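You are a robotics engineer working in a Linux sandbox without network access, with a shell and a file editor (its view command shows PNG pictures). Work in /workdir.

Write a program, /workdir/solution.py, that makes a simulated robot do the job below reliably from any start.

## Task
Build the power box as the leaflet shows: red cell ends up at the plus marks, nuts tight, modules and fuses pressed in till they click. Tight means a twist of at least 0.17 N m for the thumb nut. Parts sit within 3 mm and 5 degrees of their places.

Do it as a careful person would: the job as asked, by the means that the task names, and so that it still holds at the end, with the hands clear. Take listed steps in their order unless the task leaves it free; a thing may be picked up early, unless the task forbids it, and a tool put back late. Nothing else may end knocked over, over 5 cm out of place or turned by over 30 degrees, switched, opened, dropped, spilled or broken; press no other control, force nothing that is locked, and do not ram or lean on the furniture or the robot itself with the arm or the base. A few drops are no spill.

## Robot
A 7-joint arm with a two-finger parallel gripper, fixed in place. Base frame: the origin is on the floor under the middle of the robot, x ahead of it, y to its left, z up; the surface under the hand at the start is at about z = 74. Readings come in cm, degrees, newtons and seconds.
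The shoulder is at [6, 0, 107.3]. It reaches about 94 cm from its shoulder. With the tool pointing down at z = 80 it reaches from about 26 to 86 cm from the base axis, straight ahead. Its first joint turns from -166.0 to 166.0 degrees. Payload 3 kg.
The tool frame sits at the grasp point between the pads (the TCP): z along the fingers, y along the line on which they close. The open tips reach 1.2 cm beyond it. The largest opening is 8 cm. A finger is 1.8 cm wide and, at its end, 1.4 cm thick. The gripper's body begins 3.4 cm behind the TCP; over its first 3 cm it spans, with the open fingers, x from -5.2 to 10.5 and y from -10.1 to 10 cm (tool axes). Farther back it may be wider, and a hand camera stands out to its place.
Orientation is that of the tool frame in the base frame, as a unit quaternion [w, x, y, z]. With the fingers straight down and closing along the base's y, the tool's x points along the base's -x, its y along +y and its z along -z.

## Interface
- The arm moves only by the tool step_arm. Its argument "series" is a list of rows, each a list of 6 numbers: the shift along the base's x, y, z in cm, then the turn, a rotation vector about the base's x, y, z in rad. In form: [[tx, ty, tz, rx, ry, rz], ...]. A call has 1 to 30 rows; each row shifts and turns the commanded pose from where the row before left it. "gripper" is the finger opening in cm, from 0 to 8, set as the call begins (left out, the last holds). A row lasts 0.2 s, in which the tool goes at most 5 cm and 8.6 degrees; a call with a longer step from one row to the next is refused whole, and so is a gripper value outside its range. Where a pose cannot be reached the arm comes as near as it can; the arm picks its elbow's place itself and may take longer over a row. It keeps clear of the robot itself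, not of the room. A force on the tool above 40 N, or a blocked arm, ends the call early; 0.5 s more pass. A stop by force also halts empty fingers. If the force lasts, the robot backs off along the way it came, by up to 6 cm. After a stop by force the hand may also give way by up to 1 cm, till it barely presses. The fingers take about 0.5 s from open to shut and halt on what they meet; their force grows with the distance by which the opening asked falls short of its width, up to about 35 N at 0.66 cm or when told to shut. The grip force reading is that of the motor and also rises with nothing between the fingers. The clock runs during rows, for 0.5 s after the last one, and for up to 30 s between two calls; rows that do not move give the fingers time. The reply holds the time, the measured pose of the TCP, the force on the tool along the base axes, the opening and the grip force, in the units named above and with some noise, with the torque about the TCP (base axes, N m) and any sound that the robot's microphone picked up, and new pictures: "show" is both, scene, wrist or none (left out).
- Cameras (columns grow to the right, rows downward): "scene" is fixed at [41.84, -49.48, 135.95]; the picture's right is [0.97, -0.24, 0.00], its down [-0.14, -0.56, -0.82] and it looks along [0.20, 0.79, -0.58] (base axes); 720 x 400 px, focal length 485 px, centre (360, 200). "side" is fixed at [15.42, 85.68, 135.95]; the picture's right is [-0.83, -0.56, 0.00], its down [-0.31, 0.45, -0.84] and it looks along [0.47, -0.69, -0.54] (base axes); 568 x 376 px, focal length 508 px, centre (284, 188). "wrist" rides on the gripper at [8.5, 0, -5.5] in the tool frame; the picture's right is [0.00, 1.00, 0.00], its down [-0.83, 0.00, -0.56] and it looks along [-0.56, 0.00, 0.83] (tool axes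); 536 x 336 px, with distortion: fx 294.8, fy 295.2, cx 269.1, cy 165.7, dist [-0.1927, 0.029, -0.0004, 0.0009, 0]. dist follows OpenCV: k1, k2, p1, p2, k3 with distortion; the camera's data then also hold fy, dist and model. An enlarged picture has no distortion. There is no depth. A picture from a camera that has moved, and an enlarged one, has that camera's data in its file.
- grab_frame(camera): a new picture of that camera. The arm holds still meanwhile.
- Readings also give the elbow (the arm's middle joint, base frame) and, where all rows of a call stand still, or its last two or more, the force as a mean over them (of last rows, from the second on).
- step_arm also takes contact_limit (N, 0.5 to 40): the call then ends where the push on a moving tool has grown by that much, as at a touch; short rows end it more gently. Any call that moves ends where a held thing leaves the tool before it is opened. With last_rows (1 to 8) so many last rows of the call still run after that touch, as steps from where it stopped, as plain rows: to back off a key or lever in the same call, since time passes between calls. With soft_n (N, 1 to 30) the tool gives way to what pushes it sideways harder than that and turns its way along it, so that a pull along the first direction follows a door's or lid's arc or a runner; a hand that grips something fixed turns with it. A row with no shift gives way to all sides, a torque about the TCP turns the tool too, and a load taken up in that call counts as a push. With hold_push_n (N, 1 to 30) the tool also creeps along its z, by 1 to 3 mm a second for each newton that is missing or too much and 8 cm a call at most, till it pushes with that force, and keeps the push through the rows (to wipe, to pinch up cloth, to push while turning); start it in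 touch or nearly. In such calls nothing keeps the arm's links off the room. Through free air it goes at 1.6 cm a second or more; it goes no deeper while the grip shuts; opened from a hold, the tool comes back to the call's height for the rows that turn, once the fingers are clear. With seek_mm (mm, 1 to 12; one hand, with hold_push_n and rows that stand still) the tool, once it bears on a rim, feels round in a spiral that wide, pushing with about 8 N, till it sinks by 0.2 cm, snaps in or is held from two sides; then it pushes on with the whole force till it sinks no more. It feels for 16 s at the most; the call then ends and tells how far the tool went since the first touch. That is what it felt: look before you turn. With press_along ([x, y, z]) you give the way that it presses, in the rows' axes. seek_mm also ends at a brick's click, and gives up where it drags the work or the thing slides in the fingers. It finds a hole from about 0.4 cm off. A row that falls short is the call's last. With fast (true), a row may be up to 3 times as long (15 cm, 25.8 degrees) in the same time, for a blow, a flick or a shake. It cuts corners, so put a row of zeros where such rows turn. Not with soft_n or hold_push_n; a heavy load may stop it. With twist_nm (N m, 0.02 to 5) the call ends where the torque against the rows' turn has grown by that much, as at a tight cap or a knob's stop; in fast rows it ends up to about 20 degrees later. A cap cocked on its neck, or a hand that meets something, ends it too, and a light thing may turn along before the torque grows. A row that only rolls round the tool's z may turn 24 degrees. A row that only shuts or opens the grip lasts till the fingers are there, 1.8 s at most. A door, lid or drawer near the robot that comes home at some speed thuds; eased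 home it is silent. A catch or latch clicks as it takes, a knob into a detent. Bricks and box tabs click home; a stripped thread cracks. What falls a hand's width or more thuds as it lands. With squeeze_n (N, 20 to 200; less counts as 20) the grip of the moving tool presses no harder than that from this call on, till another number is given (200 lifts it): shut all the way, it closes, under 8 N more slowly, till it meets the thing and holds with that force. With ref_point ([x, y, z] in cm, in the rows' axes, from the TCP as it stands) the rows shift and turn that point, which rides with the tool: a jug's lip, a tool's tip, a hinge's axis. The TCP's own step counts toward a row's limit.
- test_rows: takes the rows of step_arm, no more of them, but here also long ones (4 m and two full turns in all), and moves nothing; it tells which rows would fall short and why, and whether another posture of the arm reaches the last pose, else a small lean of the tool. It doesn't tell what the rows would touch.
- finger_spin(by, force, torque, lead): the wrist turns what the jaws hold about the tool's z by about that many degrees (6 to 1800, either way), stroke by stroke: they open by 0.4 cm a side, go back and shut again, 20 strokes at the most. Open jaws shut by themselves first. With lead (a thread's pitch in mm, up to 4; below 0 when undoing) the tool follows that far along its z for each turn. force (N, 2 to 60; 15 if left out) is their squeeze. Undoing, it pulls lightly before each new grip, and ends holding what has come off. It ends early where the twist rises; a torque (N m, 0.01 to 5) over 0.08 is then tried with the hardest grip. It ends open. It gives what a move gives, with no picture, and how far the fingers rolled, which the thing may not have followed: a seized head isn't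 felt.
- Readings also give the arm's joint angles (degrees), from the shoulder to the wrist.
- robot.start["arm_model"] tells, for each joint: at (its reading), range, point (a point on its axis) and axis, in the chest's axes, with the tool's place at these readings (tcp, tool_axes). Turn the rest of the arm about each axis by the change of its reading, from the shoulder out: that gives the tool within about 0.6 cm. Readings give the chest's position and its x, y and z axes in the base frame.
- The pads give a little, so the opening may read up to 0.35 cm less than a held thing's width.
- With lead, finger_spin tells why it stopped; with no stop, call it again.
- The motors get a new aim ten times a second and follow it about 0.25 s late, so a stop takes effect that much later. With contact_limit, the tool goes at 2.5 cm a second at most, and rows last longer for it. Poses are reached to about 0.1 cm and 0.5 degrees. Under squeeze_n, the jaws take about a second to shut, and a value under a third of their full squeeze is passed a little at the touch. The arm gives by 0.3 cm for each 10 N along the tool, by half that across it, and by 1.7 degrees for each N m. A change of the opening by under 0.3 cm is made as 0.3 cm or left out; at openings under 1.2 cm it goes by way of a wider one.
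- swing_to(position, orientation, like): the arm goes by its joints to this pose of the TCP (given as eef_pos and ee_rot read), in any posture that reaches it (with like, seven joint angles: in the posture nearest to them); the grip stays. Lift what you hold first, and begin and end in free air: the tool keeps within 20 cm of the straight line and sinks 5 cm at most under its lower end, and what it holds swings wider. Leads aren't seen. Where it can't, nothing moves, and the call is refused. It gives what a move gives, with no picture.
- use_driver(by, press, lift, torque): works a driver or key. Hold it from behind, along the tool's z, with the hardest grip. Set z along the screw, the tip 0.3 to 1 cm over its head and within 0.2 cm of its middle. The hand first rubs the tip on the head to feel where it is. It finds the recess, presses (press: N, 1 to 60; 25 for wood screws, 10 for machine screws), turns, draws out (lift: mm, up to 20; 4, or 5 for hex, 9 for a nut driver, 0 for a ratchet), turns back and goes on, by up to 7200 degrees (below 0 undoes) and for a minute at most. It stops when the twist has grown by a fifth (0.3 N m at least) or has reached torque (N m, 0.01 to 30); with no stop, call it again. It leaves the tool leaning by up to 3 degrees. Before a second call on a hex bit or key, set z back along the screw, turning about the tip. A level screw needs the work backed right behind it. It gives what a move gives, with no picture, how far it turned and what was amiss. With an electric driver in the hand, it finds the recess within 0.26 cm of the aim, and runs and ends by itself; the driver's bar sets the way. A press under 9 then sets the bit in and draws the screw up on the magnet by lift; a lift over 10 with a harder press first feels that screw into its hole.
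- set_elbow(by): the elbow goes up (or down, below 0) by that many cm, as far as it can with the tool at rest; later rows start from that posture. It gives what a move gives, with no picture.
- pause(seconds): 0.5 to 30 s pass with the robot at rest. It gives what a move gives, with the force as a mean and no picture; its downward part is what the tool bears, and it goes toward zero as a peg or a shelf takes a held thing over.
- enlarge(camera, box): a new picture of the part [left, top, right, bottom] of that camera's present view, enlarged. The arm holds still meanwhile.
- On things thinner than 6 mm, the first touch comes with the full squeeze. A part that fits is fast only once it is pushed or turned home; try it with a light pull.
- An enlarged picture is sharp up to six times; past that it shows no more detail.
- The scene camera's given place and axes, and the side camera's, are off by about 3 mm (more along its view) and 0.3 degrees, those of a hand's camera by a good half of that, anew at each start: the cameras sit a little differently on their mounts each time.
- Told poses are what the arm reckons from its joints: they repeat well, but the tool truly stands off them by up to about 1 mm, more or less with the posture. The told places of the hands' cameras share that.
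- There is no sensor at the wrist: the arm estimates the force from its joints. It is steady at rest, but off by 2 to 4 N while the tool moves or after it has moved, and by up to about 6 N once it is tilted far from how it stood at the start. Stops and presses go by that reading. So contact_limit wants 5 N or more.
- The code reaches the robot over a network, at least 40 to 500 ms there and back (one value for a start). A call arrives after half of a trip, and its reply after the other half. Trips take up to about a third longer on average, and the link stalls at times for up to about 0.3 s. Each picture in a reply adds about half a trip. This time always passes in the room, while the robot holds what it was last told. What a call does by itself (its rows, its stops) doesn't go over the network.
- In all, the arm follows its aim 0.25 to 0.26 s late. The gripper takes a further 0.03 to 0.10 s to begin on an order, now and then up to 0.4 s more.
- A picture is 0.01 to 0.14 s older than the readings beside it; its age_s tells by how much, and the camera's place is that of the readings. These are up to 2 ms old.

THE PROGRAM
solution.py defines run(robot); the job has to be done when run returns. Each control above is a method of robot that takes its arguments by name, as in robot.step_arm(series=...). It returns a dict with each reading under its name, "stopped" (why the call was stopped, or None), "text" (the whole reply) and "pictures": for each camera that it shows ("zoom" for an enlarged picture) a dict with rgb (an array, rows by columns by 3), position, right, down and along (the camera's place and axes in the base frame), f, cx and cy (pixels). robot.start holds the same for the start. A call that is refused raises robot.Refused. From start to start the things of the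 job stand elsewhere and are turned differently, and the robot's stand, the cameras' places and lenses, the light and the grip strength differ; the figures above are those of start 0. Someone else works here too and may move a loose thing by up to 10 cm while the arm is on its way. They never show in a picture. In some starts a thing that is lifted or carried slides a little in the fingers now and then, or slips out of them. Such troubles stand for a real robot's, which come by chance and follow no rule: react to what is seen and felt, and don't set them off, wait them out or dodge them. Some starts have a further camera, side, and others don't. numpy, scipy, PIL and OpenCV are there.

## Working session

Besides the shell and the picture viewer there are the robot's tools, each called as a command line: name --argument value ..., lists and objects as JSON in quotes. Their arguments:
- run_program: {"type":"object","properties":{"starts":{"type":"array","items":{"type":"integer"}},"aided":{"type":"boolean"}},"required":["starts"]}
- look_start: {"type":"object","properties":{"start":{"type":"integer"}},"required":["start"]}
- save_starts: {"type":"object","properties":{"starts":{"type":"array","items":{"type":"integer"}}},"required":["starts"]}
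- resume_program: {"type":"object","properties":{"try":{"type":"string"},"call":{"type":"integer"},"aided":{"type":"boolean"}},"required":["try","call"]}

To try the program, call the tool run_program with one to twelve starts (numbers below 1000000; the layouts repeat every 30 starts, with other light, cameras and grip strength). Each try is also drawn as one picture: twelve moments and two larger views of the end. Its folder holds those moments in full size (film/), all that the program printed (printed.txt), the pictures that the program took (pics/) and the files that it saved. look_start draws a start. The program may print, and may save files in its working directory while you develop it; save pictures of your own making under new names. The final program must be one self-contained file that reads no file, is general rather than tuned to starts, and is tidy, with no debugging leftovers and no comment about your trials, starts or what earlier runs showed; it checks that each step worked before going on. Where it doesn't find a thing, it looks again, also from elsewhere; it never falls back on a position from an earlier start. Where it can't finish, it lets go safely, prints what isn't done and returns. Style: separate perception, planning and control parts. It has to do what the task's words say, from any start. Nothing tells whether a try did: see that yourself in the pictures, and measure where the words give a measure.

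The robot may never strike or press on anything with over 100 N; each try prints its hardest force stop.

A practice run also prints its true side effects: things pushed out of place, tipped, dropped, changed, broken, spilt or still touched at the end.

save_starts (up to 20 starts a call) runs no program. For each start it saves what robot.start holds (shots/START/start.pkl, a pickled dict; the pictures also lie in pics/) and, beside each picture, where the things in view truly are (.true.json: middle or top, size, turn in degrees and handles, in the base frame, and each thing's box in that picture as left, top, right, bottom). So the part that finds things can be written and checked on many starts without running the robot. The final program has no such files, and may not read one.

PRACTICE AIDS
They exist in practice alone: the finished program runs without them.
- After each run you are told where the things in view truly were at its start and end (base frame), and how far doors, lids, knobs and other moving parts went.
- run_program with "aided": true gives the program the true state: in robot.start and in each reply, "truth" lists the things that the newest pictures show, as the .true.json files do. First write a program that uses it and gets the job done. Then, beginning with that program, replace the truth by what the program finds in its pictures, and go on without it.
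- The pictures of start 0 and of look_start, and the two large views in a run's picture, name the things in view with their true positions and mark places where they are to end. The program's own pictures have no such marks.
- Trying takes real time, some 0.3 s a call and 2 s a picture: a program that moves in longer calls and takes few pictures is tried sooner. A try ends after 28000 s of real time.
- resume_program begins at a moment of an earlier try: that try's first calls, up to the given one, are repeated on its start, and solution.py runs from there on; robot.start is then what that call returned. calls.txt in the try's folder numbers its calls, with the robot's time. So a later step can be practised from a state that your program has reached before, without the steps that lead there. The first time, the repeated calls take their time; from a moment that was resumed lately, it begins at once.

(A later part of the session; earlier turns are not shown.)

```bash
cd /workdir; sed -n 250,300p runs/027_start0/printed.txt; cat src/10_geometry.py src/20_models.py
```

```text
[432 1102s]        confirm green fuse [71.9, -9.9, 73.9] 1 [0.0, 0.55, 1.0, 0.45, 0.0, 0.0]
[432 1102s]        green fuse [71.9, -9.9, 73.9] 1 [2.33, 0.66, 1.0, 0.45, 0.0, -0.0]
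[432 1102s]        green fuse [71.9, -9.7, 77.3] -1 [2.65, 0.54, 1.0, 0.59, 0.0, -0.0]
[432 1102s]        green fuse [69.5, -11.1, 75.4] 0 [2.2, 0.72, 1.0, 0.61, -0.04, 0.0]
[432 1102s]        green fuse [73.8, -9.1, 75.4] 0 [2.1, 0.72, 1.0, 0.61, 0.15, -0.0]
[432 1102s]        green fuse [73.8, -9.1, 75.4] 0 [2.02, 0.69, 1.0, 0.61, 0.15, -0.0]
[432 1102s]        green fuse [69.5, -11.1, 75.4] 0 [1.96, 0.64, 1.0, 0.61, -0.04, 0.0]
setback: the green fuse is not where it was
[434 1105s]  scene + [('green fuse', [72.0, -10.0, 76.0])] - []
[437 1108s]  scene + [] - [('green fuse', [72.0, -10.0, 76.0])]
[437 1108s]        green fuse [71.9, -9.8, 77.3] -1 [2.69, 0.53, 1.0, 0.5, 0.0, -0.0]
[437 1108s]        green fuse [71.9, -9.5, 73.9] 1 [2.02, 0.56, 1.0, 0.43, 0.0, -0.0]
[437 1108s]        green fuse [69.8, -10.7, 75.4] 0 [2.13, 0.7, 1.0, 0.32, 0.01, 0.0]
[437 1108s]        green fuse [74.3, -8.5, 75.4] 0 [2.11, 0.69, 1.0, 0.48, 0.03, -0.0]
[437 1108s]        green fuse [70.1, -10.5, 75.4] 0 [1.89, 0.62, 1.0, 0.46, 0.07, -0.0]
setback: the green fuse is not where it was
[439 1110s]  scene + [('green fuse', [72.0, -10.0, 76.0])] - []
[442 1113s]  scene + [] - [('green fuse', [72.0, -10.0, 76.0])]
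[442 1113s]        green fuse [71.9, -9.9, 77.3] -1 [3.5, 0.73, 1.0, 0.5, 0.0, -0.0]
[442 1113s]        green fuse [72.0, -9.9, 73.9] 1 [2.6, 0.77, 1.0, 0.46, 0.0, -0.0]
[442 1113s]        green fuse [70.0, -10.9, 75.4] 0 [2.67, 0.9, 1.0, 0.38, 0.03, -0.0]
[442 1113s]        green fuse [74.3, -8.9, 75.4] 0 [2.54, 0.9, 1.0, 0.37, -0.0, -0.0]
[442 1113s]        green fuse [74.0, -9.0, 75.4] 0 [2.35, 0.87, 1.0, 0.44, 0.07, -0.0]
setback: the green fuse is not where it was
[444 1115s]  scene + [('green fuse', [72.0, -10.0, 76.0])] - []
[447 1118s]  scene + [] - [('green fuse', [72.0, -10.0, 76.0])]
[447 1118s]        green fuse [72.1, -9.7, 77.3] -1 [3.41, 0.73, 1.0, 0.46, 0.0, -0.0]
[447 1118s]        green fuse [71.7, -10.1, 73.9] 1 [2.63, 0.82, 1.0, 0.42, 0.0, -0.0]
[447 1118s]        green fuse [69.7, -10.8, 75.4] 0 [2.74, 0.98, 1.0, 0.33, -0.03, -0.0]
[447 1118s]        green fuse [73.9, -8.8, 75.4] 0 [2.55, 0.97, 1.0, 0.39, 0.07, -0.0]
setback: the green fuse is not where it was
[449 1120s]  scene + [('green fuse', [72.0, -10.0, 76.0])] - []
[451 1123s]  scene + [] - [('green fuse', [72.0, -10.0, 76.0])]
[451 1123s]        confirm green fuse [72.0, -10.1, 77.3] -1 [0.0, 0.19, 1.0, 0.58, 0.0, 0.0]
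[451 1123s]        green fuse [71.8, -9.6, 73.9] 1 [1.35, 0.37, 1.0, 0.41, 0.0, -0.0]
setback: the green fuse is not where it was
[453 1126s]  scene + [('green fuse', [72.0, -10.0, 76.0])] - []
[455 1129s]  scene + [('green fuse', [72.0, -10.0, 76.0])] - [('green fuse', [72.0, -10.0, 76.0])]
[455 1129s]        confirm green fuse [71.9, -9.9, 73.9] 1 [0.0, 0.19, 1.0, 0.5, 0.0, 0.0]
[455 1129s]        green fuse [71.9, -9.7, 77.3] -1 [2.39, 0.47, 1.0, 0.7, 0.0, -0.0]
setback: the hand cannot get at the green fuse
[458 1138s]  scene + [] - [('green fuse', [72.0, -10.0, 76.0])]
[458 1138s]        green fuse [71.9, -9.9, 77.3] -1 [3.03, 0.6, 1.0, 0.44, 0.0, 0.0]
[458 1138s]        green fuse [71.9, -10.0, 73.9] 1 [2.02, 0.56, 1.0, 0.44, 0.0, 0.0]
[458 1138s]        green fuse [74.3, -8.6, 75.4] 0 [2.23, 0.72, 1.0, 0.34, 0.06, -0.0]
[458 1138s]        green fuse [74.3, -8.6, 75.4] 0 [2.05, 0.66, 1.0, 0.36, 0.08, -0.0]
[458 1138s]        green fuse [70.0, -10.7, 75.4] 0 [2.03, 0.68, 1.0, 0.37, 0.06, 0.0]
[458 1138s]        green fuse [70.0, -10.7, 75.4] 0 [2.03, 0.68, 1.0, 0.37, 0.06, 0.0]
setback: the green fuse is not where it was
[460 1141s]  scene + [('green fuse', [72.0, -10.0, 76.0])] - []
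setback: the hand cannot get at the green fuse
"""Builds the power box: cells, links, clamp plate, thumb nuts, modules, fuses.

Lengths are in cm, angles in degrees, and poses are 4 x 4 matrices in the base frame.
The file has five parts: geometry, models, perception, planning and control, and the job.
"""
import itertools

import cv2
import numpy as np
from scipy.spatial import ConvexHull, cKDTree
from scipy.spatial.transform import Rotation


# ======================================================================================
# Geometry
# ======================================================================================

X, Y, Z = np.eye(3)
LOG = []


class Trouble(Exception):
    """A step did not work out; the text says what was seen or felt."""


def unit(v):
    return np.asarray(v, float) / np.linalg.norm(v)


def turn(axis, degrees):
    """The pose that turns about an axis through the origin."""
    return pose(rotation=Rotation.from_rotvec(unit(axis) * np.radians(degrees)).as_matrix())


def pose(position=(0, 0, 0), rotation=np.eye(3)):
    m = np.eye(4)
    m[:3, :3], m[:3, 3] = rotation, position
    return m


def shift(x=0.0, y=0.0, z=0.0):
    return pose((x, y, z))


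def raised(where, height):
    return shift(z=height) @ where


def inverse(m):
    return pose(-m[:3, :3].T @ m[:3, 3], m[:3, :3].T)


def apply(m, points):
    return np.asarray(points, float) @ m[:3, :3].T + m[:3, 3]


def nudged(m, step):
    """The pose shifted by step[:3] and turned about its own origin by the vector step[3:]."""
    return pose(m[:3, 3] + step[:3], Rotation.from_rotvec(step[3:]).as_matrix() @ m[:3, :3])


def difference(a, b):
    """The step for which nudged(a, step) is b."""
    return np.r_[b[:3, 3] - a[:3, 3], Rotation.from_matrix(b[:3, :3] @ a[:3, :3].T).as_rotvec()]


def apart(a, b):
    """Distance and angle between two poses."""
    step = difference(a, b)
    return np.linalg.norm(step[:3]), np.degrees(np.linalg.norm(step[3:]))


def between(a, b, length, angle):
    """Poses on the straight way from a to b (without a), at most a length and an angle apart."""
    far, wide = apart(a, b)
    count = int(max(1, np.ceil(far / length), np.ceil(wide / angle)))
    step = difference(a, b)
    return [nudged(a, step * (i + 1) / count) for i in range(count)]


def heading(v):
    return np.degrees(np.arctan2(v[1], v[0]))


def wrapped(degrees):
    return (degrees + 180.0) % 360.0 - 180.0


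def angle_between(a, b):
    return np.degrees(np.arccos(np.clip(unit(a) @ unit(b), -1, 1)))


class Solid:
    """A convex body of one colour. A mark is a flat print or the mouth of a hole."""

    def __init__(self, vertices, colour, mark=False):
        self.vertices, self.colour, self.mark = np.asarray(vertices, float), colour, mark
        self.planes = np.unique(ConvexHull(self.vertices).equations.round(7), axis=0)
        self.low, self.high = self.vertices.min(0), self.vertices.max(0)

    def entry(self, origin, rays):
        """How far along each ray the body begins; infinite where the ray misses it."""
        slope = rays @ self.planes[:, :3].T
        slope[np.abs(slope) < 1e-9] = 1e-9
        reach = -(self.planes[:, :3] @ origin + self.planes[:, 3]) / slope
        near = np.where(slope < 0, reach, -np.inf).max(1)
        far = np.where(slope > 0, reach, np.inf).min(1)
        return np.where((near <= far) & (near > 0), near, np.inf)

    def distance(self, points):
        """A lower bound of each point's distance from the body; negative inside."""
        return (points @ self.planes[:, :3].T + self.planes[:, 3]).max(1)


def block(x, y, z, colour, bevel=0.0, mark=False):
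    """A box over three ranges, with bevelled edges."""
    middle = np.mean([x, y, z], axis=1)
    half = np.abs(np.diff([x, y, z], axis=1)).ravel() / 2
    signs = np.array(list(itertools.product((-1, 1), repeat=3)))
    insets = bevel * (1 - np.eye(3)) if bevel else np.zeros((1, 3))
    return Solid(np.vstack([middle + signs * (half - inset) for inset in insets]), colour, mark)


def drum(radius, z, colour, bevels=(0.0, 0.0), at=(0.0, 0.0), mark=False, sides=32):
    """An upright cylinder over a range of z, with bevelled rims."""
    rings = [(radius, z[0] + bevels[0]), (radius, z[1] - bevels[1])]
    rings += [(radius - bevel, end) for bevel, end in zip(bevels, z) if bevel]
    a = np.arange(sides) * 2 * np.pi / sides
    return Solid(np.vstack([np.c_[at[0] + r * np.cos(a), at[1] + r * np.sin(a), np.full(sides, h)]
                            for r, h in rings]), colour, mark)


def film(level, layer=1):
    """The range of z of a mark on a face; a negative layer lies under the face."""
    return tuple(sorted((level + 0.002 * (layer - np.sign(layer)), level + 0.002 * layer)))


def disc(radius, level, colour, layer=1, at=(0.0, 0.0)):
    return drum(radius, film(level, layer), colour, at=at, mark=True, sides=32 if radius > 1 else 20)


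def patch(at, size, level, colour, layer=1):
    x, y = [(c - s / 2, c + s / 2) for c, s in zip(at, size)]
    return block(x, y, film(level, layer), colour, mark=True)


def span(size):
    return (-size / 2, size / 2)


# ======================================================================================
# Models of the parts and of the hand
# ======================================================================================

# Each colour's look beside a mid-grey table, and the family that it is sorted into.
COLOURS = {
    "table": ((105, 105, 105), "grey"), "grey": ((100, 100, 100), "grey"), "white": ((165, 165, 165), "grey"),
    "paper": ((165, 165, 165), None),
    "yellow": ((185, 145, 15), "yellow"), "dull yellow": ((120, 88, 12), "yellow"),
    "pale yellow": ((145, 130, 80), "yellow"), "well": ((70, 48, 12), None),
    "red": ((160, 35, 28), "red"), "red hole": ((70, 18, 14), None),
    "blue": ((45, 100, 150), "blue"), "navy": ((35, 70, 145), "blue"), "green": ((25, 115, 40), "green"),
    "orange": ((190, 85, 12), "orange"), "copper": ((125, 52, 15), "orange"),
    "black": ((42, 42, 42), "dark"), "black hole": ((14, 14, 14), "dark"), "unknown": (None, None),
}
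COLOUR_NAMES = list(COLOURS)
FAMILIES = ["dark", "red", "orange", "yellow", "green", "blue", "grey", None]
VIVID = 6                        # the families before this index stand out from the table

DECK = 4.45                      # the case's top face over the table
WELL_FLOOR = 1.5
POST_TOP = 11.55
POST_X = (-8.6, -3.0)
WELLS = [(x, y) for x in POST_X for y in (2.3, -2.3)]
MODULE_HOLES = {"usb module": (3.7, 3.0), "lamp module": (9.1, 3.0)}
FUSE_SLOTS = {"yellow fuse": (2.8, -3.5), "green fuse": (6.3, -3.5), "orange fuse": (9.8, -3.5)}
HOLDER_SLOTS = (-4.0, 0.0, 4.0)
HOLDER_TOP, HOLDER_FLOOR = 2.2, 0.4
CELL_LENGTH, LINK_HEIGHT, PLATE_HEIGHT, NUT_HEIGHT = 7.0, 1.3, 1.0, 1.7
MODULE_STEM, MODULE_HEIGHT, FUSE_HEIGHT = 3.0, 4.0, 3.4


def surface_points(solids, spacing):
    """Points spread over the faces and edges of solids, for clearance checks."""
    clouds = []
    for solid in solids:
        for a, b, c in solid.vertices[ConvexHull(solid.vertices).simplices]:
            n = int(np.ceil(2 * max(np.linalg.norm(b - a), np.linalg.norm(c - a)) / spacing))
            i, j = np.nonzero(np.add.outer(np.arange(n + 1), np.arange(n + 1)) <= n)
            clouds.append(a + np.outer(i / n, b - a) + np.outer(j / n, c - a))
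    cloud = np.vstack(clouds)
    cloud = cloud[np.argsort(-np.linalg.norm(cloud - cloud.mean(0), axis=1))]
    return cloud[np.unique(np.floor(cloud / spacing), axis=0, return_index=True)[1]]


def skin_of(solids, spacing):
    """Points over a thing's outside, their normals (as long as their areas are large) and their families."""
    corners = np.vstack([s.vertices for s in solids])
    low, size = corners.min(0), np.ptp(corners, axis=0)
    counts = np.maximum(np.round(size / spacing), 2).astype(int)
    points, normals, families = [], [], []
    for axis, side in itertools.product(range(3), (-1, 1)):
        flat = np.where(np.arange(3) == axis, 1, counts)
        origin = low + size / 2 + side * 1e4 * np.eye(3)[axis]
        rays = low + (np.indices(flat).reshape(3, -1).T + 0.5) * size / flat - origin
        entries = np.array([s.entry(origin, rays) for s in solids])
        for ray, entry, solid in zip(rays, entries.min(0), [solids[i] for i in entries.argmin(0)]):
            if np.isfinite(entry):
                points.append(origin + entry * ray)
                normal = solid.planes[np.argmax(solid.planes @ np.r_[points[-1], 1.0]), :3]
                normals.append(normal * abs(normal[axis]) * np.prod(size / flat) / size[axis])
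                families.append(FAMILIES.index(COLOURS[solid.colour][1]))
    return np.array(points, np.float32), np.array(normals, np.float32), np.array(families)


class Kind:
    """One sort of thing: its shape, the ways it can rest, and how many of them there are.

    'period' is the turn about its own z after which it looks the same; 0 for a round thing.
    """

    def __init__(self, name, solids, period, tilts=(), count=1, spacing=0.25):
        self.name, self.solids, self.period, self.count = name, solids, period, count
        self.body = [s for s in solids if not s.mark]
        self.corners = np.vstack([s.vertices for s in self.body])
        self.middle = (self.corners.min(0) + self.corners.max(0)) / 2
        self.radius = np.linalg.norm(self.corners - self.middle, axis=1).max()
        self.points = surface_points(self.body, spacing)
        self.skin, self.normals, self.families = skin_of(solids, 0.23 * self.radius ** 0.68)
        self.rests = [self.resting(tilt) for tilt in (np.eye(4),) + tuple(tilts)]

    def resting(self, tilt):
        """The tilted thing with its middle over the origin and its lowest point at z = 0."""
        x, y, _ = apply(tilt, self.middle)
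        return shift(-x, -y, -apply(tilt, self.corners)[:, 2].min()) @ tilt


def case_solids():
    solids = [block(span(25.0), span(14.0), (0.0, 1.2), "black"),
              block(span(24.6), span(13.6), (1.2, DECK - 0.002), "dull yellow"),
              patch((0, 0), (24.6, 13.6), DECK - 0.002, "yellow")]
    solids += [disc(1.667, DECK, "well", at=at) for at in WELLS]
    solids += [disc(1.45, DECK, "well", at=at) for at in MODULE_HOLES.values()]
    solids += [patch(at, (1.0, 3.0), DECK, "well") for at in FUSE_SLOTS.values()]
    return solids + [drum(0.33, (DECK, POST_TOP), "unknown", at=(x, 0), sides=12) for x in POST_X]


def cell_solids():
    top = CELL_LENGTH
    return [drum(1.605, (0.0, 5.64), "blue", (0.12, 0.0)), drum(1.605, (5.64, top - 0.14), "red"),
            drum(1.605, (top - 0.14, top), "blue", (0.0, 0.12)), disc(1.3, 0.0, "grey", -1),
            disc(1.42, top, "red"), disc(0.65, top, "grey", 2)]


def link_solids():
    return [block(span(1.82), span(6.6), (0.0, 0.25), "copper", 0.03),
            block(span(1.72), span(2.8), (0.25, LINK_HEIGHT), "black", 0.04),
            disc(0.38, LINK_HEIGHT, "black hole"), disc(0.38, 0.0, "red hole", -1)]


def plate_solids():
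    holes = [disc(0.38, level, "red hole", layer, (x, 0))
             for x in (-2.8, 2.8) for level, layer in ((PLATE_HEIGHT, 1), (0.0, -1))]
    return [block(span(9.6), span(3.6), (0.0, PLATE_HEIGHT), "red", 0.04)] + holes


def nut_solids():
    return [drum(0.85, (0.0, 0.5), "black"), drum(1.24, (0.5, NUT_HEIGHT), "black", (0.1, 0.1)),
            disc(0.34, NUT_HEIGHT, "black hole"), disc(0.34, 0.0, "black hole", -1)]


def module_solids(colour):
    return [drum(1.4, (0.0, MODULE_STEM), "black", (0.1, 0.0)),
            drum(1.803, (MODULE_STEM, MODULE_HEIGHT), colour, (0.0, 0.12))]


def usb_solids():
    sockets = [patch((0, y), (1.31, 0.55), MODULE_HEIGHT, "black hole") for y in (-0.5, 0.5)]
    tongues = [patch((0, y + 0.086), (1.12, 0.2), MODULE_HEIGHT, "white", 2) for y in (-0.5, 0.5)]
    return module_solids("navy") + sockets + tongues


def lamp_solids():
    rings = ((1.155, "white"), (0.955, "black"), (0.304, "white"))
    return module_solids("black") + [disc(r, MODULE_HEIGHT, c, i + 1) for i, (r, c) in enumerate(rings)]


def fuse_solids(colour):
    blades = [block(span(0.1), (side * 0.36, side * 1.16), (0.0, 1.3), "grey") for side in (-1, 1)]
    return blades + [block(span(0.9), span(2.9), (1.3, FUSE_HEIGHT), colour, 0.06)]


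def holder_solids():
    slots = [patch((x, 0), (1.08, 3.09), HOLDER_TOP, "black hole") for x in HOLDER_SLOTS]
    return [block(span(11.6), span(5.0), (0.0, HOLDER_TOP), "black", 0.04)] + slots


def leaflet_solids():
    """A board that leans back from its lower edge, which runs along x; it faces -y."""
    drawings = [("dull yellow", [(7.7, 1.2), (19.8, 1.2), (19.8, 7.9), (7.7, 7.9)]),
                ("dull yellow", [(-5.4, 3.8), (-4.2, 6.8), (0.3, 7.1), (5.8, 5.8), (5.8, 4.5), (4.0, 1.5)]),
                ("dull yellow", [(-18.2, 21.1), (-16.5, 24.8), (-8.5, 22.9), (-8.5, 21.8), (-10.2, 19.3)]),
                ("pale yellow", [(-20.1, 3.2), (-20.1, 4.8), (-15.0, 7.2), (-9.2, 5.6), (-9.2, 4.4), (-11.5, 0.9)]),
                ("pale yellow", [(7.1, 9.8), (7.1, 12.1), (11.6, 14.3), (16.5, 13.1), (16.5, 12.0), (15.3, 9.8)]),
                ("pale yellow", [(-3.8, 20.9), (-3.2, 22.5), (0.3, 23.1), (4.2, 22.2), (3.9, 20.7), (2.6, 19.3)])]

    def sheet(outline, z, colour, mark):
        return Solid(apply(turn(X, 60.4), [(x, y, level) for x, y in outline for level in z]), colour, mark)

    return ([sheet(list(itertools.product(span(42.0), (0.0, 30.1))), (-0.3, 0.0), "paper", False)]
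            + [sheet(outline, film(0.0), colour, True) for colour, outline in drawings])


UPSIDE_DOWN, ON_X_FACE, ON_Y_FACE = turn(X, 180), turn(Y, 90), turn(X, 90)
CASE = Kind("case", case_solids(), 360, spacing=0.4)
LEAFLET = Kind("leaflet", leaflet_solids(), 360, spacing=1.2)
HOLDER = Kind("fuse holder", holder_solids(), 180, spacing=0.3)
CELL = Kind("cell", cell_solids(), 0, (UPSIDE_DOWN, ON_X_FACE), 4)
LINK = Kind("copper link", link_solids(), 180, (UPSIDE_DOWN, ON_X_FACE), 2)
PLATE = Kind("clamp plate", plate_solids(), 180, (ON_Y_FACE,))
NUT = Kind("thumb nut", nut_solids(), 0, (UPSIDE_DOWN, ON_X_FACE), 2)
USB = Kind("usb module", usb_solids(), 360, (UPSIDE_DOWN, turn(Y, 82)))
LAMP = Kind("lamp module", lamp_solids(), 0, (UPSIDE_DOWN, turn(Y, 82)))
FUSES = [Kind(colour + " fuse", fuse_solids(colour), 180, (UPSIDE_DOWN, ON_X_FACE, ON_Y_FACE))
         for colour in ("yellow", "green", "orange")]
LARGE_KINDS = [CASE, LEAFLET]
KINDS = LARGE_KINDS + [HOLDER, PLATE, CELL, USB, LINK, LAMP, NUT] + FUSES

# The wrist camera's nominal pose in the tool frame.
MOUNT = pose((8.5, 0.0, -5.5), np.c_[Y, -unit((12.5, 0, 8.5)), unit((-8.5, 0, 12.5))])
TIP = 1.17                       # how far the finger tips reach beyond the TCP
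PAD_MIDDLE = 0.3


def pad_solids(gap):
    """The finger ends as the wrist camera sees them."""
    solids = []
    for side in (-1, 1):
        inner, back, outer = [side * (gap / 2 + t) for t in (0.0, 0.974, 1.464)]
        solids += [block(span(1.644), (inner, back), (-0.585, 1.003), "black"),
                   block((0.52, 0.822), (back, outer), (-0.585, 1.003), "white"),
                   Solid([(x, y + side * flare, z) for x in (-0.85, 0.95) for y in (back - 0.15 * side, outer + 0.1 * side)
                          for flare, z in ((0.0, -0.586), (1.3, -2.6))], "unknown")]
    return solids


def finger_solids(gap):
    solids = []
    for side in (-1, 1):
        inner, outer = side * gap / 2, side * (gap / 2 + 1.47)
        end = [(x * w, y, z) for x in (-1, 1) for y in (inner, outer) for w, z in ((0.66, TIP), (0.87, 0.95), (0.9, -0.6))]
        shank = [(x * w, inner + side * t, z) for x in (-1, 1)
                 for w, z, thickness in ((0.95, -0.6, (0.8, 1.6)), (1.05, -2.5, (1.2, 2.7)), (1.05, -3.4, (1.2, 2.7)))
                 for t in thickness]
        solids += [Solid(end, "black"), Solid(shank, "white")]
    return solids


def hand_solids():
    palm = [(x * w, y * 10.2, z) for x in (-1, 1) for y in (-1, 1) for w, z in ((1.6, -3.4), (2.3, -5.7), (3.1, -10.0), (3.1, -12.5))]
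    camera = block(span(2.7), span(2.5), (-2.9, 0.05), "black")
    bracket = [(x, y, z + t) for x, z in ((8.6, -7.4), (2.5, -9.6)) for y in (-0.8, 0.8) for t in (-0.6, 0.6)]
    return [Solid(palm, "white"), block((-5.25, -2.0), span(3.4), (-9.0, -4.65), "black"),
            Solid(apply(MOUNT, camera.vertices), "black"), Solid(bracket, "black"),
            drum(4.6, (-19.0, -11.0), "white", sides=12), block(span(7.0), (-10.0, 10.0), (-15.5, -11.0), "white")]


HAND = hand_solids()
```

```bash
cd /workdir; cat src/30_vision.py src/35_calibration.py src/40_finding.py
```

```text
# ======================================================================================
# Perception: pictures, and fitting models to their edges
# ======================================================================================

def features(rgb):
    """Colour shares, which shading leaves alone, and the logarithm of the brightness."""
    total = rgb.sum(-1, keepdims=True) + 24.0
    return np.concatenate([3.0 * (rgb + 8.0) / total, np.log(total)], -1).astype(np.float32)


def colour_steps():
    """For each pair of colours, the weights that read their difference in features as 1."""
    table = np.full((len(COLOURS), len(COLOURS), 4), np.nan, np.float32)
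    for (i, (a, _)), (j, (b, _)) in itertools.product(enumerate(COLOURS.values()), repeat=2):
        if a and b:
            change = features(np.array(a, float)) - features(np.array(b, float))
            if np.linalg.norm(change) > 0.2:
                weights = change * (1, 1, 1, 0.15 if np.linalg.norm(change[:3]) > 0.45 else 1)
                table[i, j] = weights / (weights @ change)
    return table


COLOUR_STEPS = colour_steps()


class View:
    """A picture without distortion, with the pose of its camera (x right, y down, z ahead)."""

    def __init__(self, picture, gap, gain=(1.0, 1.0, 1.0), mounting=np.eye(4)):
        axes = np.c_[picture["right"], picture["down"], picture["along"]]
        self.told = pose(picture["position"], Rotation.from_matrix(axes).as_matrix())
        self.camera = self.told @ mounting
        self.fingers = (pad_solids(gap), self.told @ inverse(MOUNT))
        self.f, self.centre = picture["f"], np.array([picture["cx"], picture["cy"]]) - 0.5
        self.rgb = np.asarray(picture["rgb"], np.float32) * np.float32(gain)
        self.size = np.array(self.rgb.shape[1::-1])
        self.features = features(cv2.GaussianBlur(self.rgb, (0, 0), 0.8))

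    @property
    def origin(self):
        return self.camera[:3, 3]

    def project(self, points):
        local = (np.asarray(points, float) - self.origin) @ self.camera[:3, :3]
        return self.f * local[..., :2] / np.maximum(local[..., 2:], 0.5) + self.centre

    def rays(self, pixels):
        flat = (np.asarray(pixels, float) - self.centre) / self.f
        return np.concatenate([flat, np.ones_like(flat[..., :1])], -1) @ self.camera[:3, :3].T

    def on_level(self, pixels, z):
        rays = self.rays(pixels)
        return self.origin + rays * ((z - self.origin[2]) / np.minimum(rays[..., 2:], -1e-3))

    def scale(self, point):
        """Pixels to the cm at a point."""
        return self.f / max((point - self.origin) @ self.camera[:3, 2], 1.0)

    def shows(self, pixels, border=0.0):
        return ((pixels >= border) & (pixels <= self.size - 1 - border)).all(-1)


def sample(image, pixels):
    return cv2.remap(image, pixels[..., 0].astype(np.float32), pixels[..., 1].astype(np.float32),
                     cv2.INTER_LINEAR, borderMode=cv2.BORDER_REPLICATE)


def trace(view, pixels, bodies):
    """The solid that each pixel shows among (solids, pose) pairs, or None for the table."""
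    rays = view.rays(pixels)
    depth, hit = np.full(len(pixels), np.inf), np.full(len(pixels), -1)
    every = []
    for solids, where in bodies:
        origin, local = apply(inverse(where), view.origin), rays @ where[:3, :3]
        for solid in solids:
            outline = view.project(apply(where, solid.vertices))
            near = np.flatnonzero(((pixels >= outline.min(0)) & (pixels <= outline.max(0))).all(1))
            if len(near):
                entry = solid.entry(origin, local[near])
                nearer = entry < depth[near]
                depth[near[nearer]], hit[near[nearer]] = entry[nearer], len(every)
            every.append(solid)
    return hit, every


def expected_edges(view, solids, where, others, spacing=5.0):
    """Points on a model's visible colour edges, their outward normals and the change of colour."""
    owner, ends, share, normals = [], [], [], []
    for index, solid in enumerate(solids):
        flat = view.project(apply(where, solid.vertices))
        ring = cv2.convexHull(flat.astype(np.float32), returnPoints=False).ravel()
        following = np.roll(ring, -1)
        sides = flat[following] - flat[ring]
        lengths = np.linalg.norm(sides, axis=1) + 1e-9
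        total = np.cumsum(lengths)
        along = np.arange(spacing / 2, total[-1], max(spacing, total[-1] / 200))
        side = np.searchsorted(total, along)
        owner.append(np.full(len(side), index))
        ends.append(np.c_[ring[side], following[side]])
        share.append(1 - (total[side] - along) / lengths[side])
        normals.append(sides[side][:, ::-1] * (1, -1) / lengths[side, None])
    points = np.vstack([s.vertices[e[:, 0]] * (1 - t[:, None]) + s.vertices[e[:, 1]] * t[:, None]
                        for s, e, t in zip(solids, ends, share)])
    owner, normals = np.concatenate(owner), np.vstack(normals)
    pixels = view.project(apply(where, points))
    probes = np.vstack([pixels + normals * step for step in (-0.7, -2.5, 0.7, 3.0)])
    hit, every = trace(view, probes, [(solids, where)] + list(others))
    colours = np.array([COLOUR_NAMES.index(s.colour) for s in every] + [COLOUR_NAMES.index("table")])
    inner, deep, outer, wide = colours[hit].reshape(4, -1)
    keep = ((hit[:len(owner)] == owner) & (inner == deep) & (outer == wide) & view.shows(pixels, 4)
            & np.isfinite(COLOUR_STEPS[inner, outer, 0]))
    source = np.c_[owner, np.vstack(ends), np.concatenate(share)]
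    return points[keep], normals[keep], COLOUR_STEPS[inner, outer][keep], source[keep]


def locate_edges(view, pixels, normals, changes, reach):
    """Where the expected change of colour lies along each normal, and whether it was found."""
    steps = np.arange(-np.ceil(reach) - 4, np.ceil(reach) + 5)
    lines = pixels[:, None] + normals[:, None] * steps[None, :, None]
    aside = normals[:, None, ::-1] * (1.2, -1.2)
    profile = sum(sample(view.features, lines + k * aside) for k in (-1, 0, 1)) / 3
    level = np.einsum("nkc,nc->nk", profile, changes)
    rise = (level[:, :-4] - level[:, 4:])[:, 2:-2] * view.shows(lines[:, 4:-4], 2)
    peak = (rise >= np.roll(rise, 1, 1)) & (rise >= np.roll(rise, -1, 1))
    weight = np.minimum(rise, 0.9) * peak * np.exp(-0.5 * (steps[4:-4] / (0.9 * reach)) ** 2)
    best, rows = weight.argmax(1), np.arange(len(pixels))
    fine = np.arange(-2.75, 3.0, 0.5)
    lines = pixels[:, None] + normals[:, None] * (steps[4:-4][best, None] + fine)[..., None]
    colour = sum(sample(view.rgb, lines + k * aside) for k in (-1, 0, 1)) / 3
    inner, outer = colour[:, :2].mean(1), colour[:, -2:].mean(1)
    contrast = inner - outer
    share = np.einsum("nkc,nc->nk", colour - outer[:, None], contrast) / ((contrast ** 2).sum(1, keepdims=True) + 1e-6)
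    offset = steps[4:-4][best] - 3.0 + 0.5 * np.clip(share, -0.1, 1.1).sum(1)
    return offset, (rise[rows, best] > 0.22) & (weight[rows, best] > 0)


class Edges:
    """A model's edge points together with the places where a picture shows them."""

    def __init__(self, view, solids, where, others, reach):
        points, normals, changes, source = expected_edges(view, solids, where, others)
        self.view, self.expected = view, len(points)
        found, offset = np.zeros(0, bool), np.zeros(0)
        pixels = view.project(apply(where, points))
        if self.expected:
            offset, found = locate_edges(view, pixels, normals, changes, reach)
        self.points, self.normals, self.source = points[found], normals[found], source[found]
        self.seen = (pixels + normals * offset[:, None])[found]

    def misfit(self, where):
        return ((self.view.project(apply(where, self.points)) - self.seen) * self.normals).sum(1)

    def support(self, where, within):
        return np.sum(np.abs(self.misfit(where)) < within) / max(self.expected, 12)


def robust_solve(misfit, start, spread, tolerance, rounds, worth=60.0):
    """Least squares that discounts outliers.

    'spread' is each unknown's prior spread about zero; the misfits count as 'worth' independent ones at most.
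    """
    x = np.array(start, float)
    for _ in range(rounds):
        r = misfit(x)
        slopes = np.stack([(misfit(x + 1e-4 * e) - r) / 1e-4 for e in np.eye(len(x))], 1)
        weights = min(1.0, worth / max(len(r), 1)) / (1 + (r / tolerance) ** 2) ** 2 / max(tolerance, 0.7) ** 2
        normal = slopes.T @ (slopes * weights[:, None]) + np.diag(1 / spread ** 2)
        x -= np.linalg.solve(normal, slopes.T @ (weights * r) + x / spread ** 2)
    return x


def fit(view, solids, guess, freedom, others=(), reach=0.4, axes=np.eye(3)):
    """Moves a model onto its edges. 'freedom' holds the prior spreads along and about 'axes'.

    Returns the pose and the share of the expected edges that the picture bears out.
    """
    spread = np.r_[freedom[:3], np.radians(freedom[3:])]

    def moved(x):
        return nudged(guess, np.r_[axes @ x[:3], axes @ x[3:]])

    x, scale = np.zeros(6), view.scale(guess[:3, 3])
    for pixels in np.geomspace(max(reach * scale, 3.0), 3.0, 4):
        edges = Edges(view, solids, moved(x), others, pixels)
        x = robust_solve(lambda v: edges.misfit(moved(v)), x, spread, max(0.45 * pixels, 1.0), 4)
    return moved(x), edges.support(moved(x), max(1.3, 0.03 * scale))

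def calibrate(pad_views, case_views, case):
    """How the camera truly sits on the hand, and the case's pose, from all the views together.

    'pad_views' are (view, finger gap) pairs; 'case_views' are (view, other bodies) pairs.
    """
    x = np.zeros(12)
    spread = np.r_[[0.2] * 3, np.radians([0.5] * 3), 1.0, 1.0, 0.5, 1e-4, 1e-4, 0.05]

    def place(v):
        for view, _ in pad_views + case_views:
            view.camera = view.told @ nudged(np.eye(4), v[:6])
        return [view.told @ inverse(MOUNT) for view, _ in pad_views] + [nudged(case, v[6:])] * len(case_views)

    models = [(view, pad_solids(gap), ()) for view, gap in pad_views]
    models += [(view, CASE.solids, others) for view, others in case_views]
    for reach in (14.0, 8.0, 5.0, 3.0, 3.0):
        edges = [Edges(view, solids, where, others, reach) for (view, solids, others), where in zip(models, place(x))]
        x = robust_solve(lambda v: np.concatenate([e.misfit(where) for e, where in zip(edges, place(v))]),
                         x, spread, max(0.45 * reach, 1.0), 4, 600.0)
    support = min(e.support(where, 2.0) for e, where in zip(edges, place(x)))
    return nudged(np.eye(4), x[:6]), nudged(case, x[6:]), support



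# ======================================================================================
# Perception: finding things by their colours and outlines
# ======================================================================================

HUES = {"red": (-25.0, 12.0), "orange": (12.0, 35.0), "yellow": (33.0, 75.0), "green": (75.0, 175.0), "blue": (175.0, 270.0)}


def ramp(values, zero, one):
    return np.clip((values - zero) / (one - zero), 0.0, 1.0)


def white_balance(rgb):
    """The gain that makes the table, which fills most of the picture, mid-grey."""
    pixels = np.asarray(rgb, np.float32).reshape(-1, 3)
    shares = features(pixels)[:, :3]
    plain = np.abs(shares - np.median(shares, 0)).max(1) < 0.08
    return 105.0 / np.median(pixels[plain], 0)


def memberships(rgb, scale):
    """How surely each pixel belongs to each vivid family, from 0 to 1; 'scale' is in pixels to the cm."""
    hue, _, value = cv2.split(cv2.cvtColor(rgb, cv2.COLOR_RGB2HSV))
    hue = np.where(hue > 300.0, hue - 360.0, hue)
    vivid = ramp((value - rgb.min(2)) / (0.2 * value + 9.0), 0.7, 1.3)
    grey = (rgb.mean(2) * (1 - vivid)).astype(np.float32)
    wide = int(9.0 * scale) | 1
    table = cv2.blur(cv2.morphologyEx(cv2.blur(grey, (3, 3)), cv2.MORPH_CLOSE, np.ones((wide, wide), np.uint8)), (wide // 2, wide // 2))
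    dark = (1 - vivid) * ramp(rgb.mean(2) / np.maximum(table, 70.0), 0.77, 0.55)
    tints = [vivid * ramp(hue, low - 3, low + 3) * ramp(hue, high + 3, high - 3) for low, high in HUES.values()]
    return np.stack([dark] + tints, -1).astype(np.float32)


class Evidence:
    """The colours of a picture that the things known so far do not explain."""

    def __init__(self, view, table):
        self.view, self.table = view, table
        scale = view.scale(view.on_level(view.size / 2, table))
        size = np.round(view.size * min(1.0, 9.0 / scale)).astype(int)
        self.shrink = size / view.size
        small = cv2.resize(view.rgb, tuple(size), interpolation=cv2.INTER_AREA)
        self.members = memberships(cv2.GaussianBlur(small, (0, 0), 0.6), scale * self.shrink[0])
        self.masks = {}

    def pixels(self, points):
        return (self.view.project(points) + 0.5) * self.shrink - 0.5

    def explained_by(self, solids, where):
        """How far each pixel is accounted for by one body. Things of many colours account for any."""
        key = (id(solids), where.tobytes())
        if key not in self.masks:
            taken = np.zeros(self.members.shape[:2], np.float32)
            for solid in solids:
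                corners = apply(where, solid.vertices)
                outline = cv2.convexHull(np.clip(self.pixels(corners) * 8, -1e5, 1e5).astype(np.int32))
                mask = np.zeros(taken.shape, np.uint8)
                cv2.fillConvexPoly(mask, outline, 1, shift=3)
                rim = self.view.scale(corners.mean(0)) * self.shrink[0] * (3.0 if solids is LEAFLET.solids else 0.4)
                cv2.polylines(mask, [outline], True, 1, int(np.clip(rim, 2, 60)), shift=3)
                family = FAMILIES.index(COLOURS[solid.colour][1])
                if family < VIVID:
                    taken = np.maximum(taken, mask * np.minimum(3 * self.members[..., family], 1))
                elif solid.colour != "grey":
                    taken = np.maximum(taken, mask)
            self.masks[key] = (taken, solids)
        return self.masks[key][0]

    def discount(self, bodies):
        """Sets what each family gains at each pixel, given the bodies that are known."""
        taken = np.zeros(self.members.shape[:2], np.float32)
        for solids, where in bodies:
            taken = np.maximum(taken, self.explained_by(solids, where))
        self.free = np.pad(1 - taken, 1)
        plain = -0.5 * self.members.max(-1, keepdims=True)
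        gains = np.concatenate([2 * self.members - 1, plain, 0 * plain], -1)
        self.gains = np.pad(gains, ((1, 1), (1, 1), (0, 0))) * self.free[..., None]

    def rate(self, kind, poses):
        """For each pose: the area that matches less that which does not, the area open to view, and the whole."""
        poses = np.asarray(poses, np.float32)
        points = kind.skin @ poses[:, :3, :3].transpose(0, 2, 1) + poses[:, None, :3, 3]
        sight = np.einsum("mi,mij->mj", self.view.origin - points.mean(1), poses[:, :3, :3])
        areas = np.maximum(sight @ kind.normals.T, 0) / np.linalg.norm(sight, axis=1, keepdims=True)
        column, row = np.clip(self.pixels(points) + 1.5, 0, np.array(self.free.shape[::-1]) - 1).astype(int).transpose(2, 0, 1)
        vivid = areas * (kind.families < VIVID)
        return (areas * self.gains[row, column, kind.families]).sum(1), (vivid * self.free[row, column]).sum(1), vivid.sum(1)

    def match(self, kind, where):
        """How well the colours match where the thing is open to view (up to 1), and the share that is."""
        score, open_area, whole = [v[0] for v in self.rate(kind, [where])]
        return score / max(open_area, 0.1 * whole), open_area / whole

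    def clutter(self, kind, where):
        """The share of unexplained colour on a ring round a thing; high on floors, doors and drawings."""
        outline = cv2.convexHull(self.pixels(apply(where, kind.corners)).round().astype(np.int32) + 1)
        outside = np.ones(self.free.shape, np.uint8)
        cv2.fillConvexPoly(outside, outline, 0)
        away = cv2.distanceTransform(outside, cv2.DIST_L2, 3) / (self.view.scale(where[:3, 3]) * self.shrink[0])
        return -2 * self.gains[(away > 0.8) & (away < 2.5), VIVID].mean()

    def anchors(self):
        """The middles of unexplained patches of colour, the widest first: (width, family, pixel)."""
        found = []
        for family in range(VIVID):
            depth = cv2.distanceTransform((self.gains[..., family] > 0.1).astype(np.uint8), cv2.DIST_L2, 5)
            depth = cv2.GaussianBlur(depth, (0, 0), 0.8)
            peaks = (depth >= cv2.dilate(depth, np.ones((9, 9), np.uint8))) & (depth > 1.2)
            for row, column in np.argwhere(peaks):
                pixel = (np.array([column, row]) - 0.5) / self.shrink - 0.5
                spot = self.view.on_level(pixel, self.table + 1.0)
                width = 2 * depth[row, column] / (self.view.scale(spot) * self.shrink[0])
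                if width > (0.25 if FAMILIES[family] == "blue" else 0.7) and spot[0] > 25.0:
                    found.append((width, family, pixel))
        return sorted(found, key=lambda anchor: -anchor[0])

    def unexplained(self, family, pixel):
        column, row = ((pixel + 0.5) * self.shrink + 1.0).astype(int)
        return self.gains[row, column, family] > 0.1

    def guesses(self, kind, rest, level, family, pixel):
        """Poses of a resting thing that put a family of colours on a pixel; one for each likely heading."""
        turning = 360 if abs(rest[2, 2]) < 0.9 else kind.period if kind is not USB else 0
        step = float(np.clip(40.0 / kind.radius, 5.0, 15.0))
        keys, normals = kind.skin[kind.families == family], kind.normals[kind.families == family]
        ray, best = self.view.rays(pixel), []
        for yaw in np.arange(0.0, max(turning, 1.0), step):
            start = shift(z=level) @ turn(Z, yaw) @ rest
            facing = apply(start, keys[normals @ start[:3, :3].T @ ray < 0])
            facing = facing[::max(1, len(facing) // int(12 + 3 * kind.radius if turning else 100))]
            if len(facing):
                poses = np.repeat(start[None], len(facing), 0)
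                poses[:, :3, 3] += self.view.origin + np.outer((facing[:, 2] - self.view.origin[2]) / ray[2], ray) - facing
                scores = self.rate(kind, poses)[0]
                best.append((scores.max(), yaw, poses[scores.argmax()]))
        chosen = []
        for score, yaw, where in sorted(best, key=lambda guess: -guess[0]):
            if score > 0 and len(chosen) < 4 and all(abs(wrapped(yaw - other)) > 50 for other, _ in chosen):
                chosen.append((yaw, where))
        return [self.climb(kind, where, step if turning else 0.0) for _, where in chosen]

    def climb(self, kind, where, angle):
        """Slides and turns a pose to the best match nearby: (score, pose)."""
        moves = np.array(list(itertools.product((0, -1, 1), (0, -1, 1), (0, -1, 1) if angle else (0,))))
        size, middle = 1.0, apply(where, kind.middle)
        for _ in range(12):
            poses = np.repeat(where[None], len(moves), 0)
            poses[:, :3, 3] -= middle
            poses[:, :3] = Rotation.from_euler("z", 0.5 * size * angle * moves[:, 2:], degrees=True).as_matrix() @ poses[:, :3]
            poses[:, :3, 3] += middle + np.c_[moves[:, :2], np.zeros(len(moves))] * size * (0.2 + 0.05 * kind.radius)
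            scores = self.rate(kind, poses)[0]
            where, size = poses[scores.argmax()], size * (0.5 if scores.argmax() == 0 else 1.0)
            middle = apply(where, kind.middle)
            if size < 0.3:
                break
        return scores.max(), where


def blade_evidence(view, where, others):
    """Whether a fuse's bare blades lie where the pose has them: from about -0.4 to 1."""
    outline = [(y, z) for y in (0.36, 1.16) for z in np.linspace(0.1, 1.0, 7)] + [(y, 0.0) for y in np.linspace(0.4, 1.1, 6)]
    points = apply(where, [(0.0, side * y, z) for side in (-1, 1) for y, z in outline])
    pixels = view.project(points)
    bare = (trace(view, pixels, [(FUSES[0].body[-1:], where)] + list(others))[0] < 0) & view.shows(pixels, 3)
    grain = max(0.8, 0.05 * view.scale(points[0]))
    bright = cv2.GaussianBlur(view.features[..., 3], (0, 0), grain)
    slope = cv2.dilate(np.hypot(*np.gradient(bright)).astype(np.float32) * grain, np.ones((3, 3), np.uint8))
    return np.sum(bare * (np.minimum(sample(slope, pixels[None])[0] / 0.05, 1.4) - 0.4)) / len(points)


def sockets_matched(view, where):
    """The USB module's pose, turned about its axis till its sockets match the picture best."""
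    grid = np.mgrid[-0.9:0.9:37j, -0.9:0.9:37j].reshape(2, -1).T
    points, shade = np.c_[grid, np.full(len(grid), MODULE_HEIGHT)], np.full(len(grid), 0.5)
    for solid in USB.solids[2:]:
        shade[((grid >= solid.low[:2]) & (grid <= solid.high[:2])).all(1)] = 1.5 if solid.colour == "white" else 0.0
    poses = [where @ turn(Z, yaw) for yaw in range(0, 360, 4)]
    seen = sample(view.rgb.mean(2), view.project([apply(p, points) for p in poses]))
    return poses[np.argmax(seen @ (shade - shade.mean()))]
```

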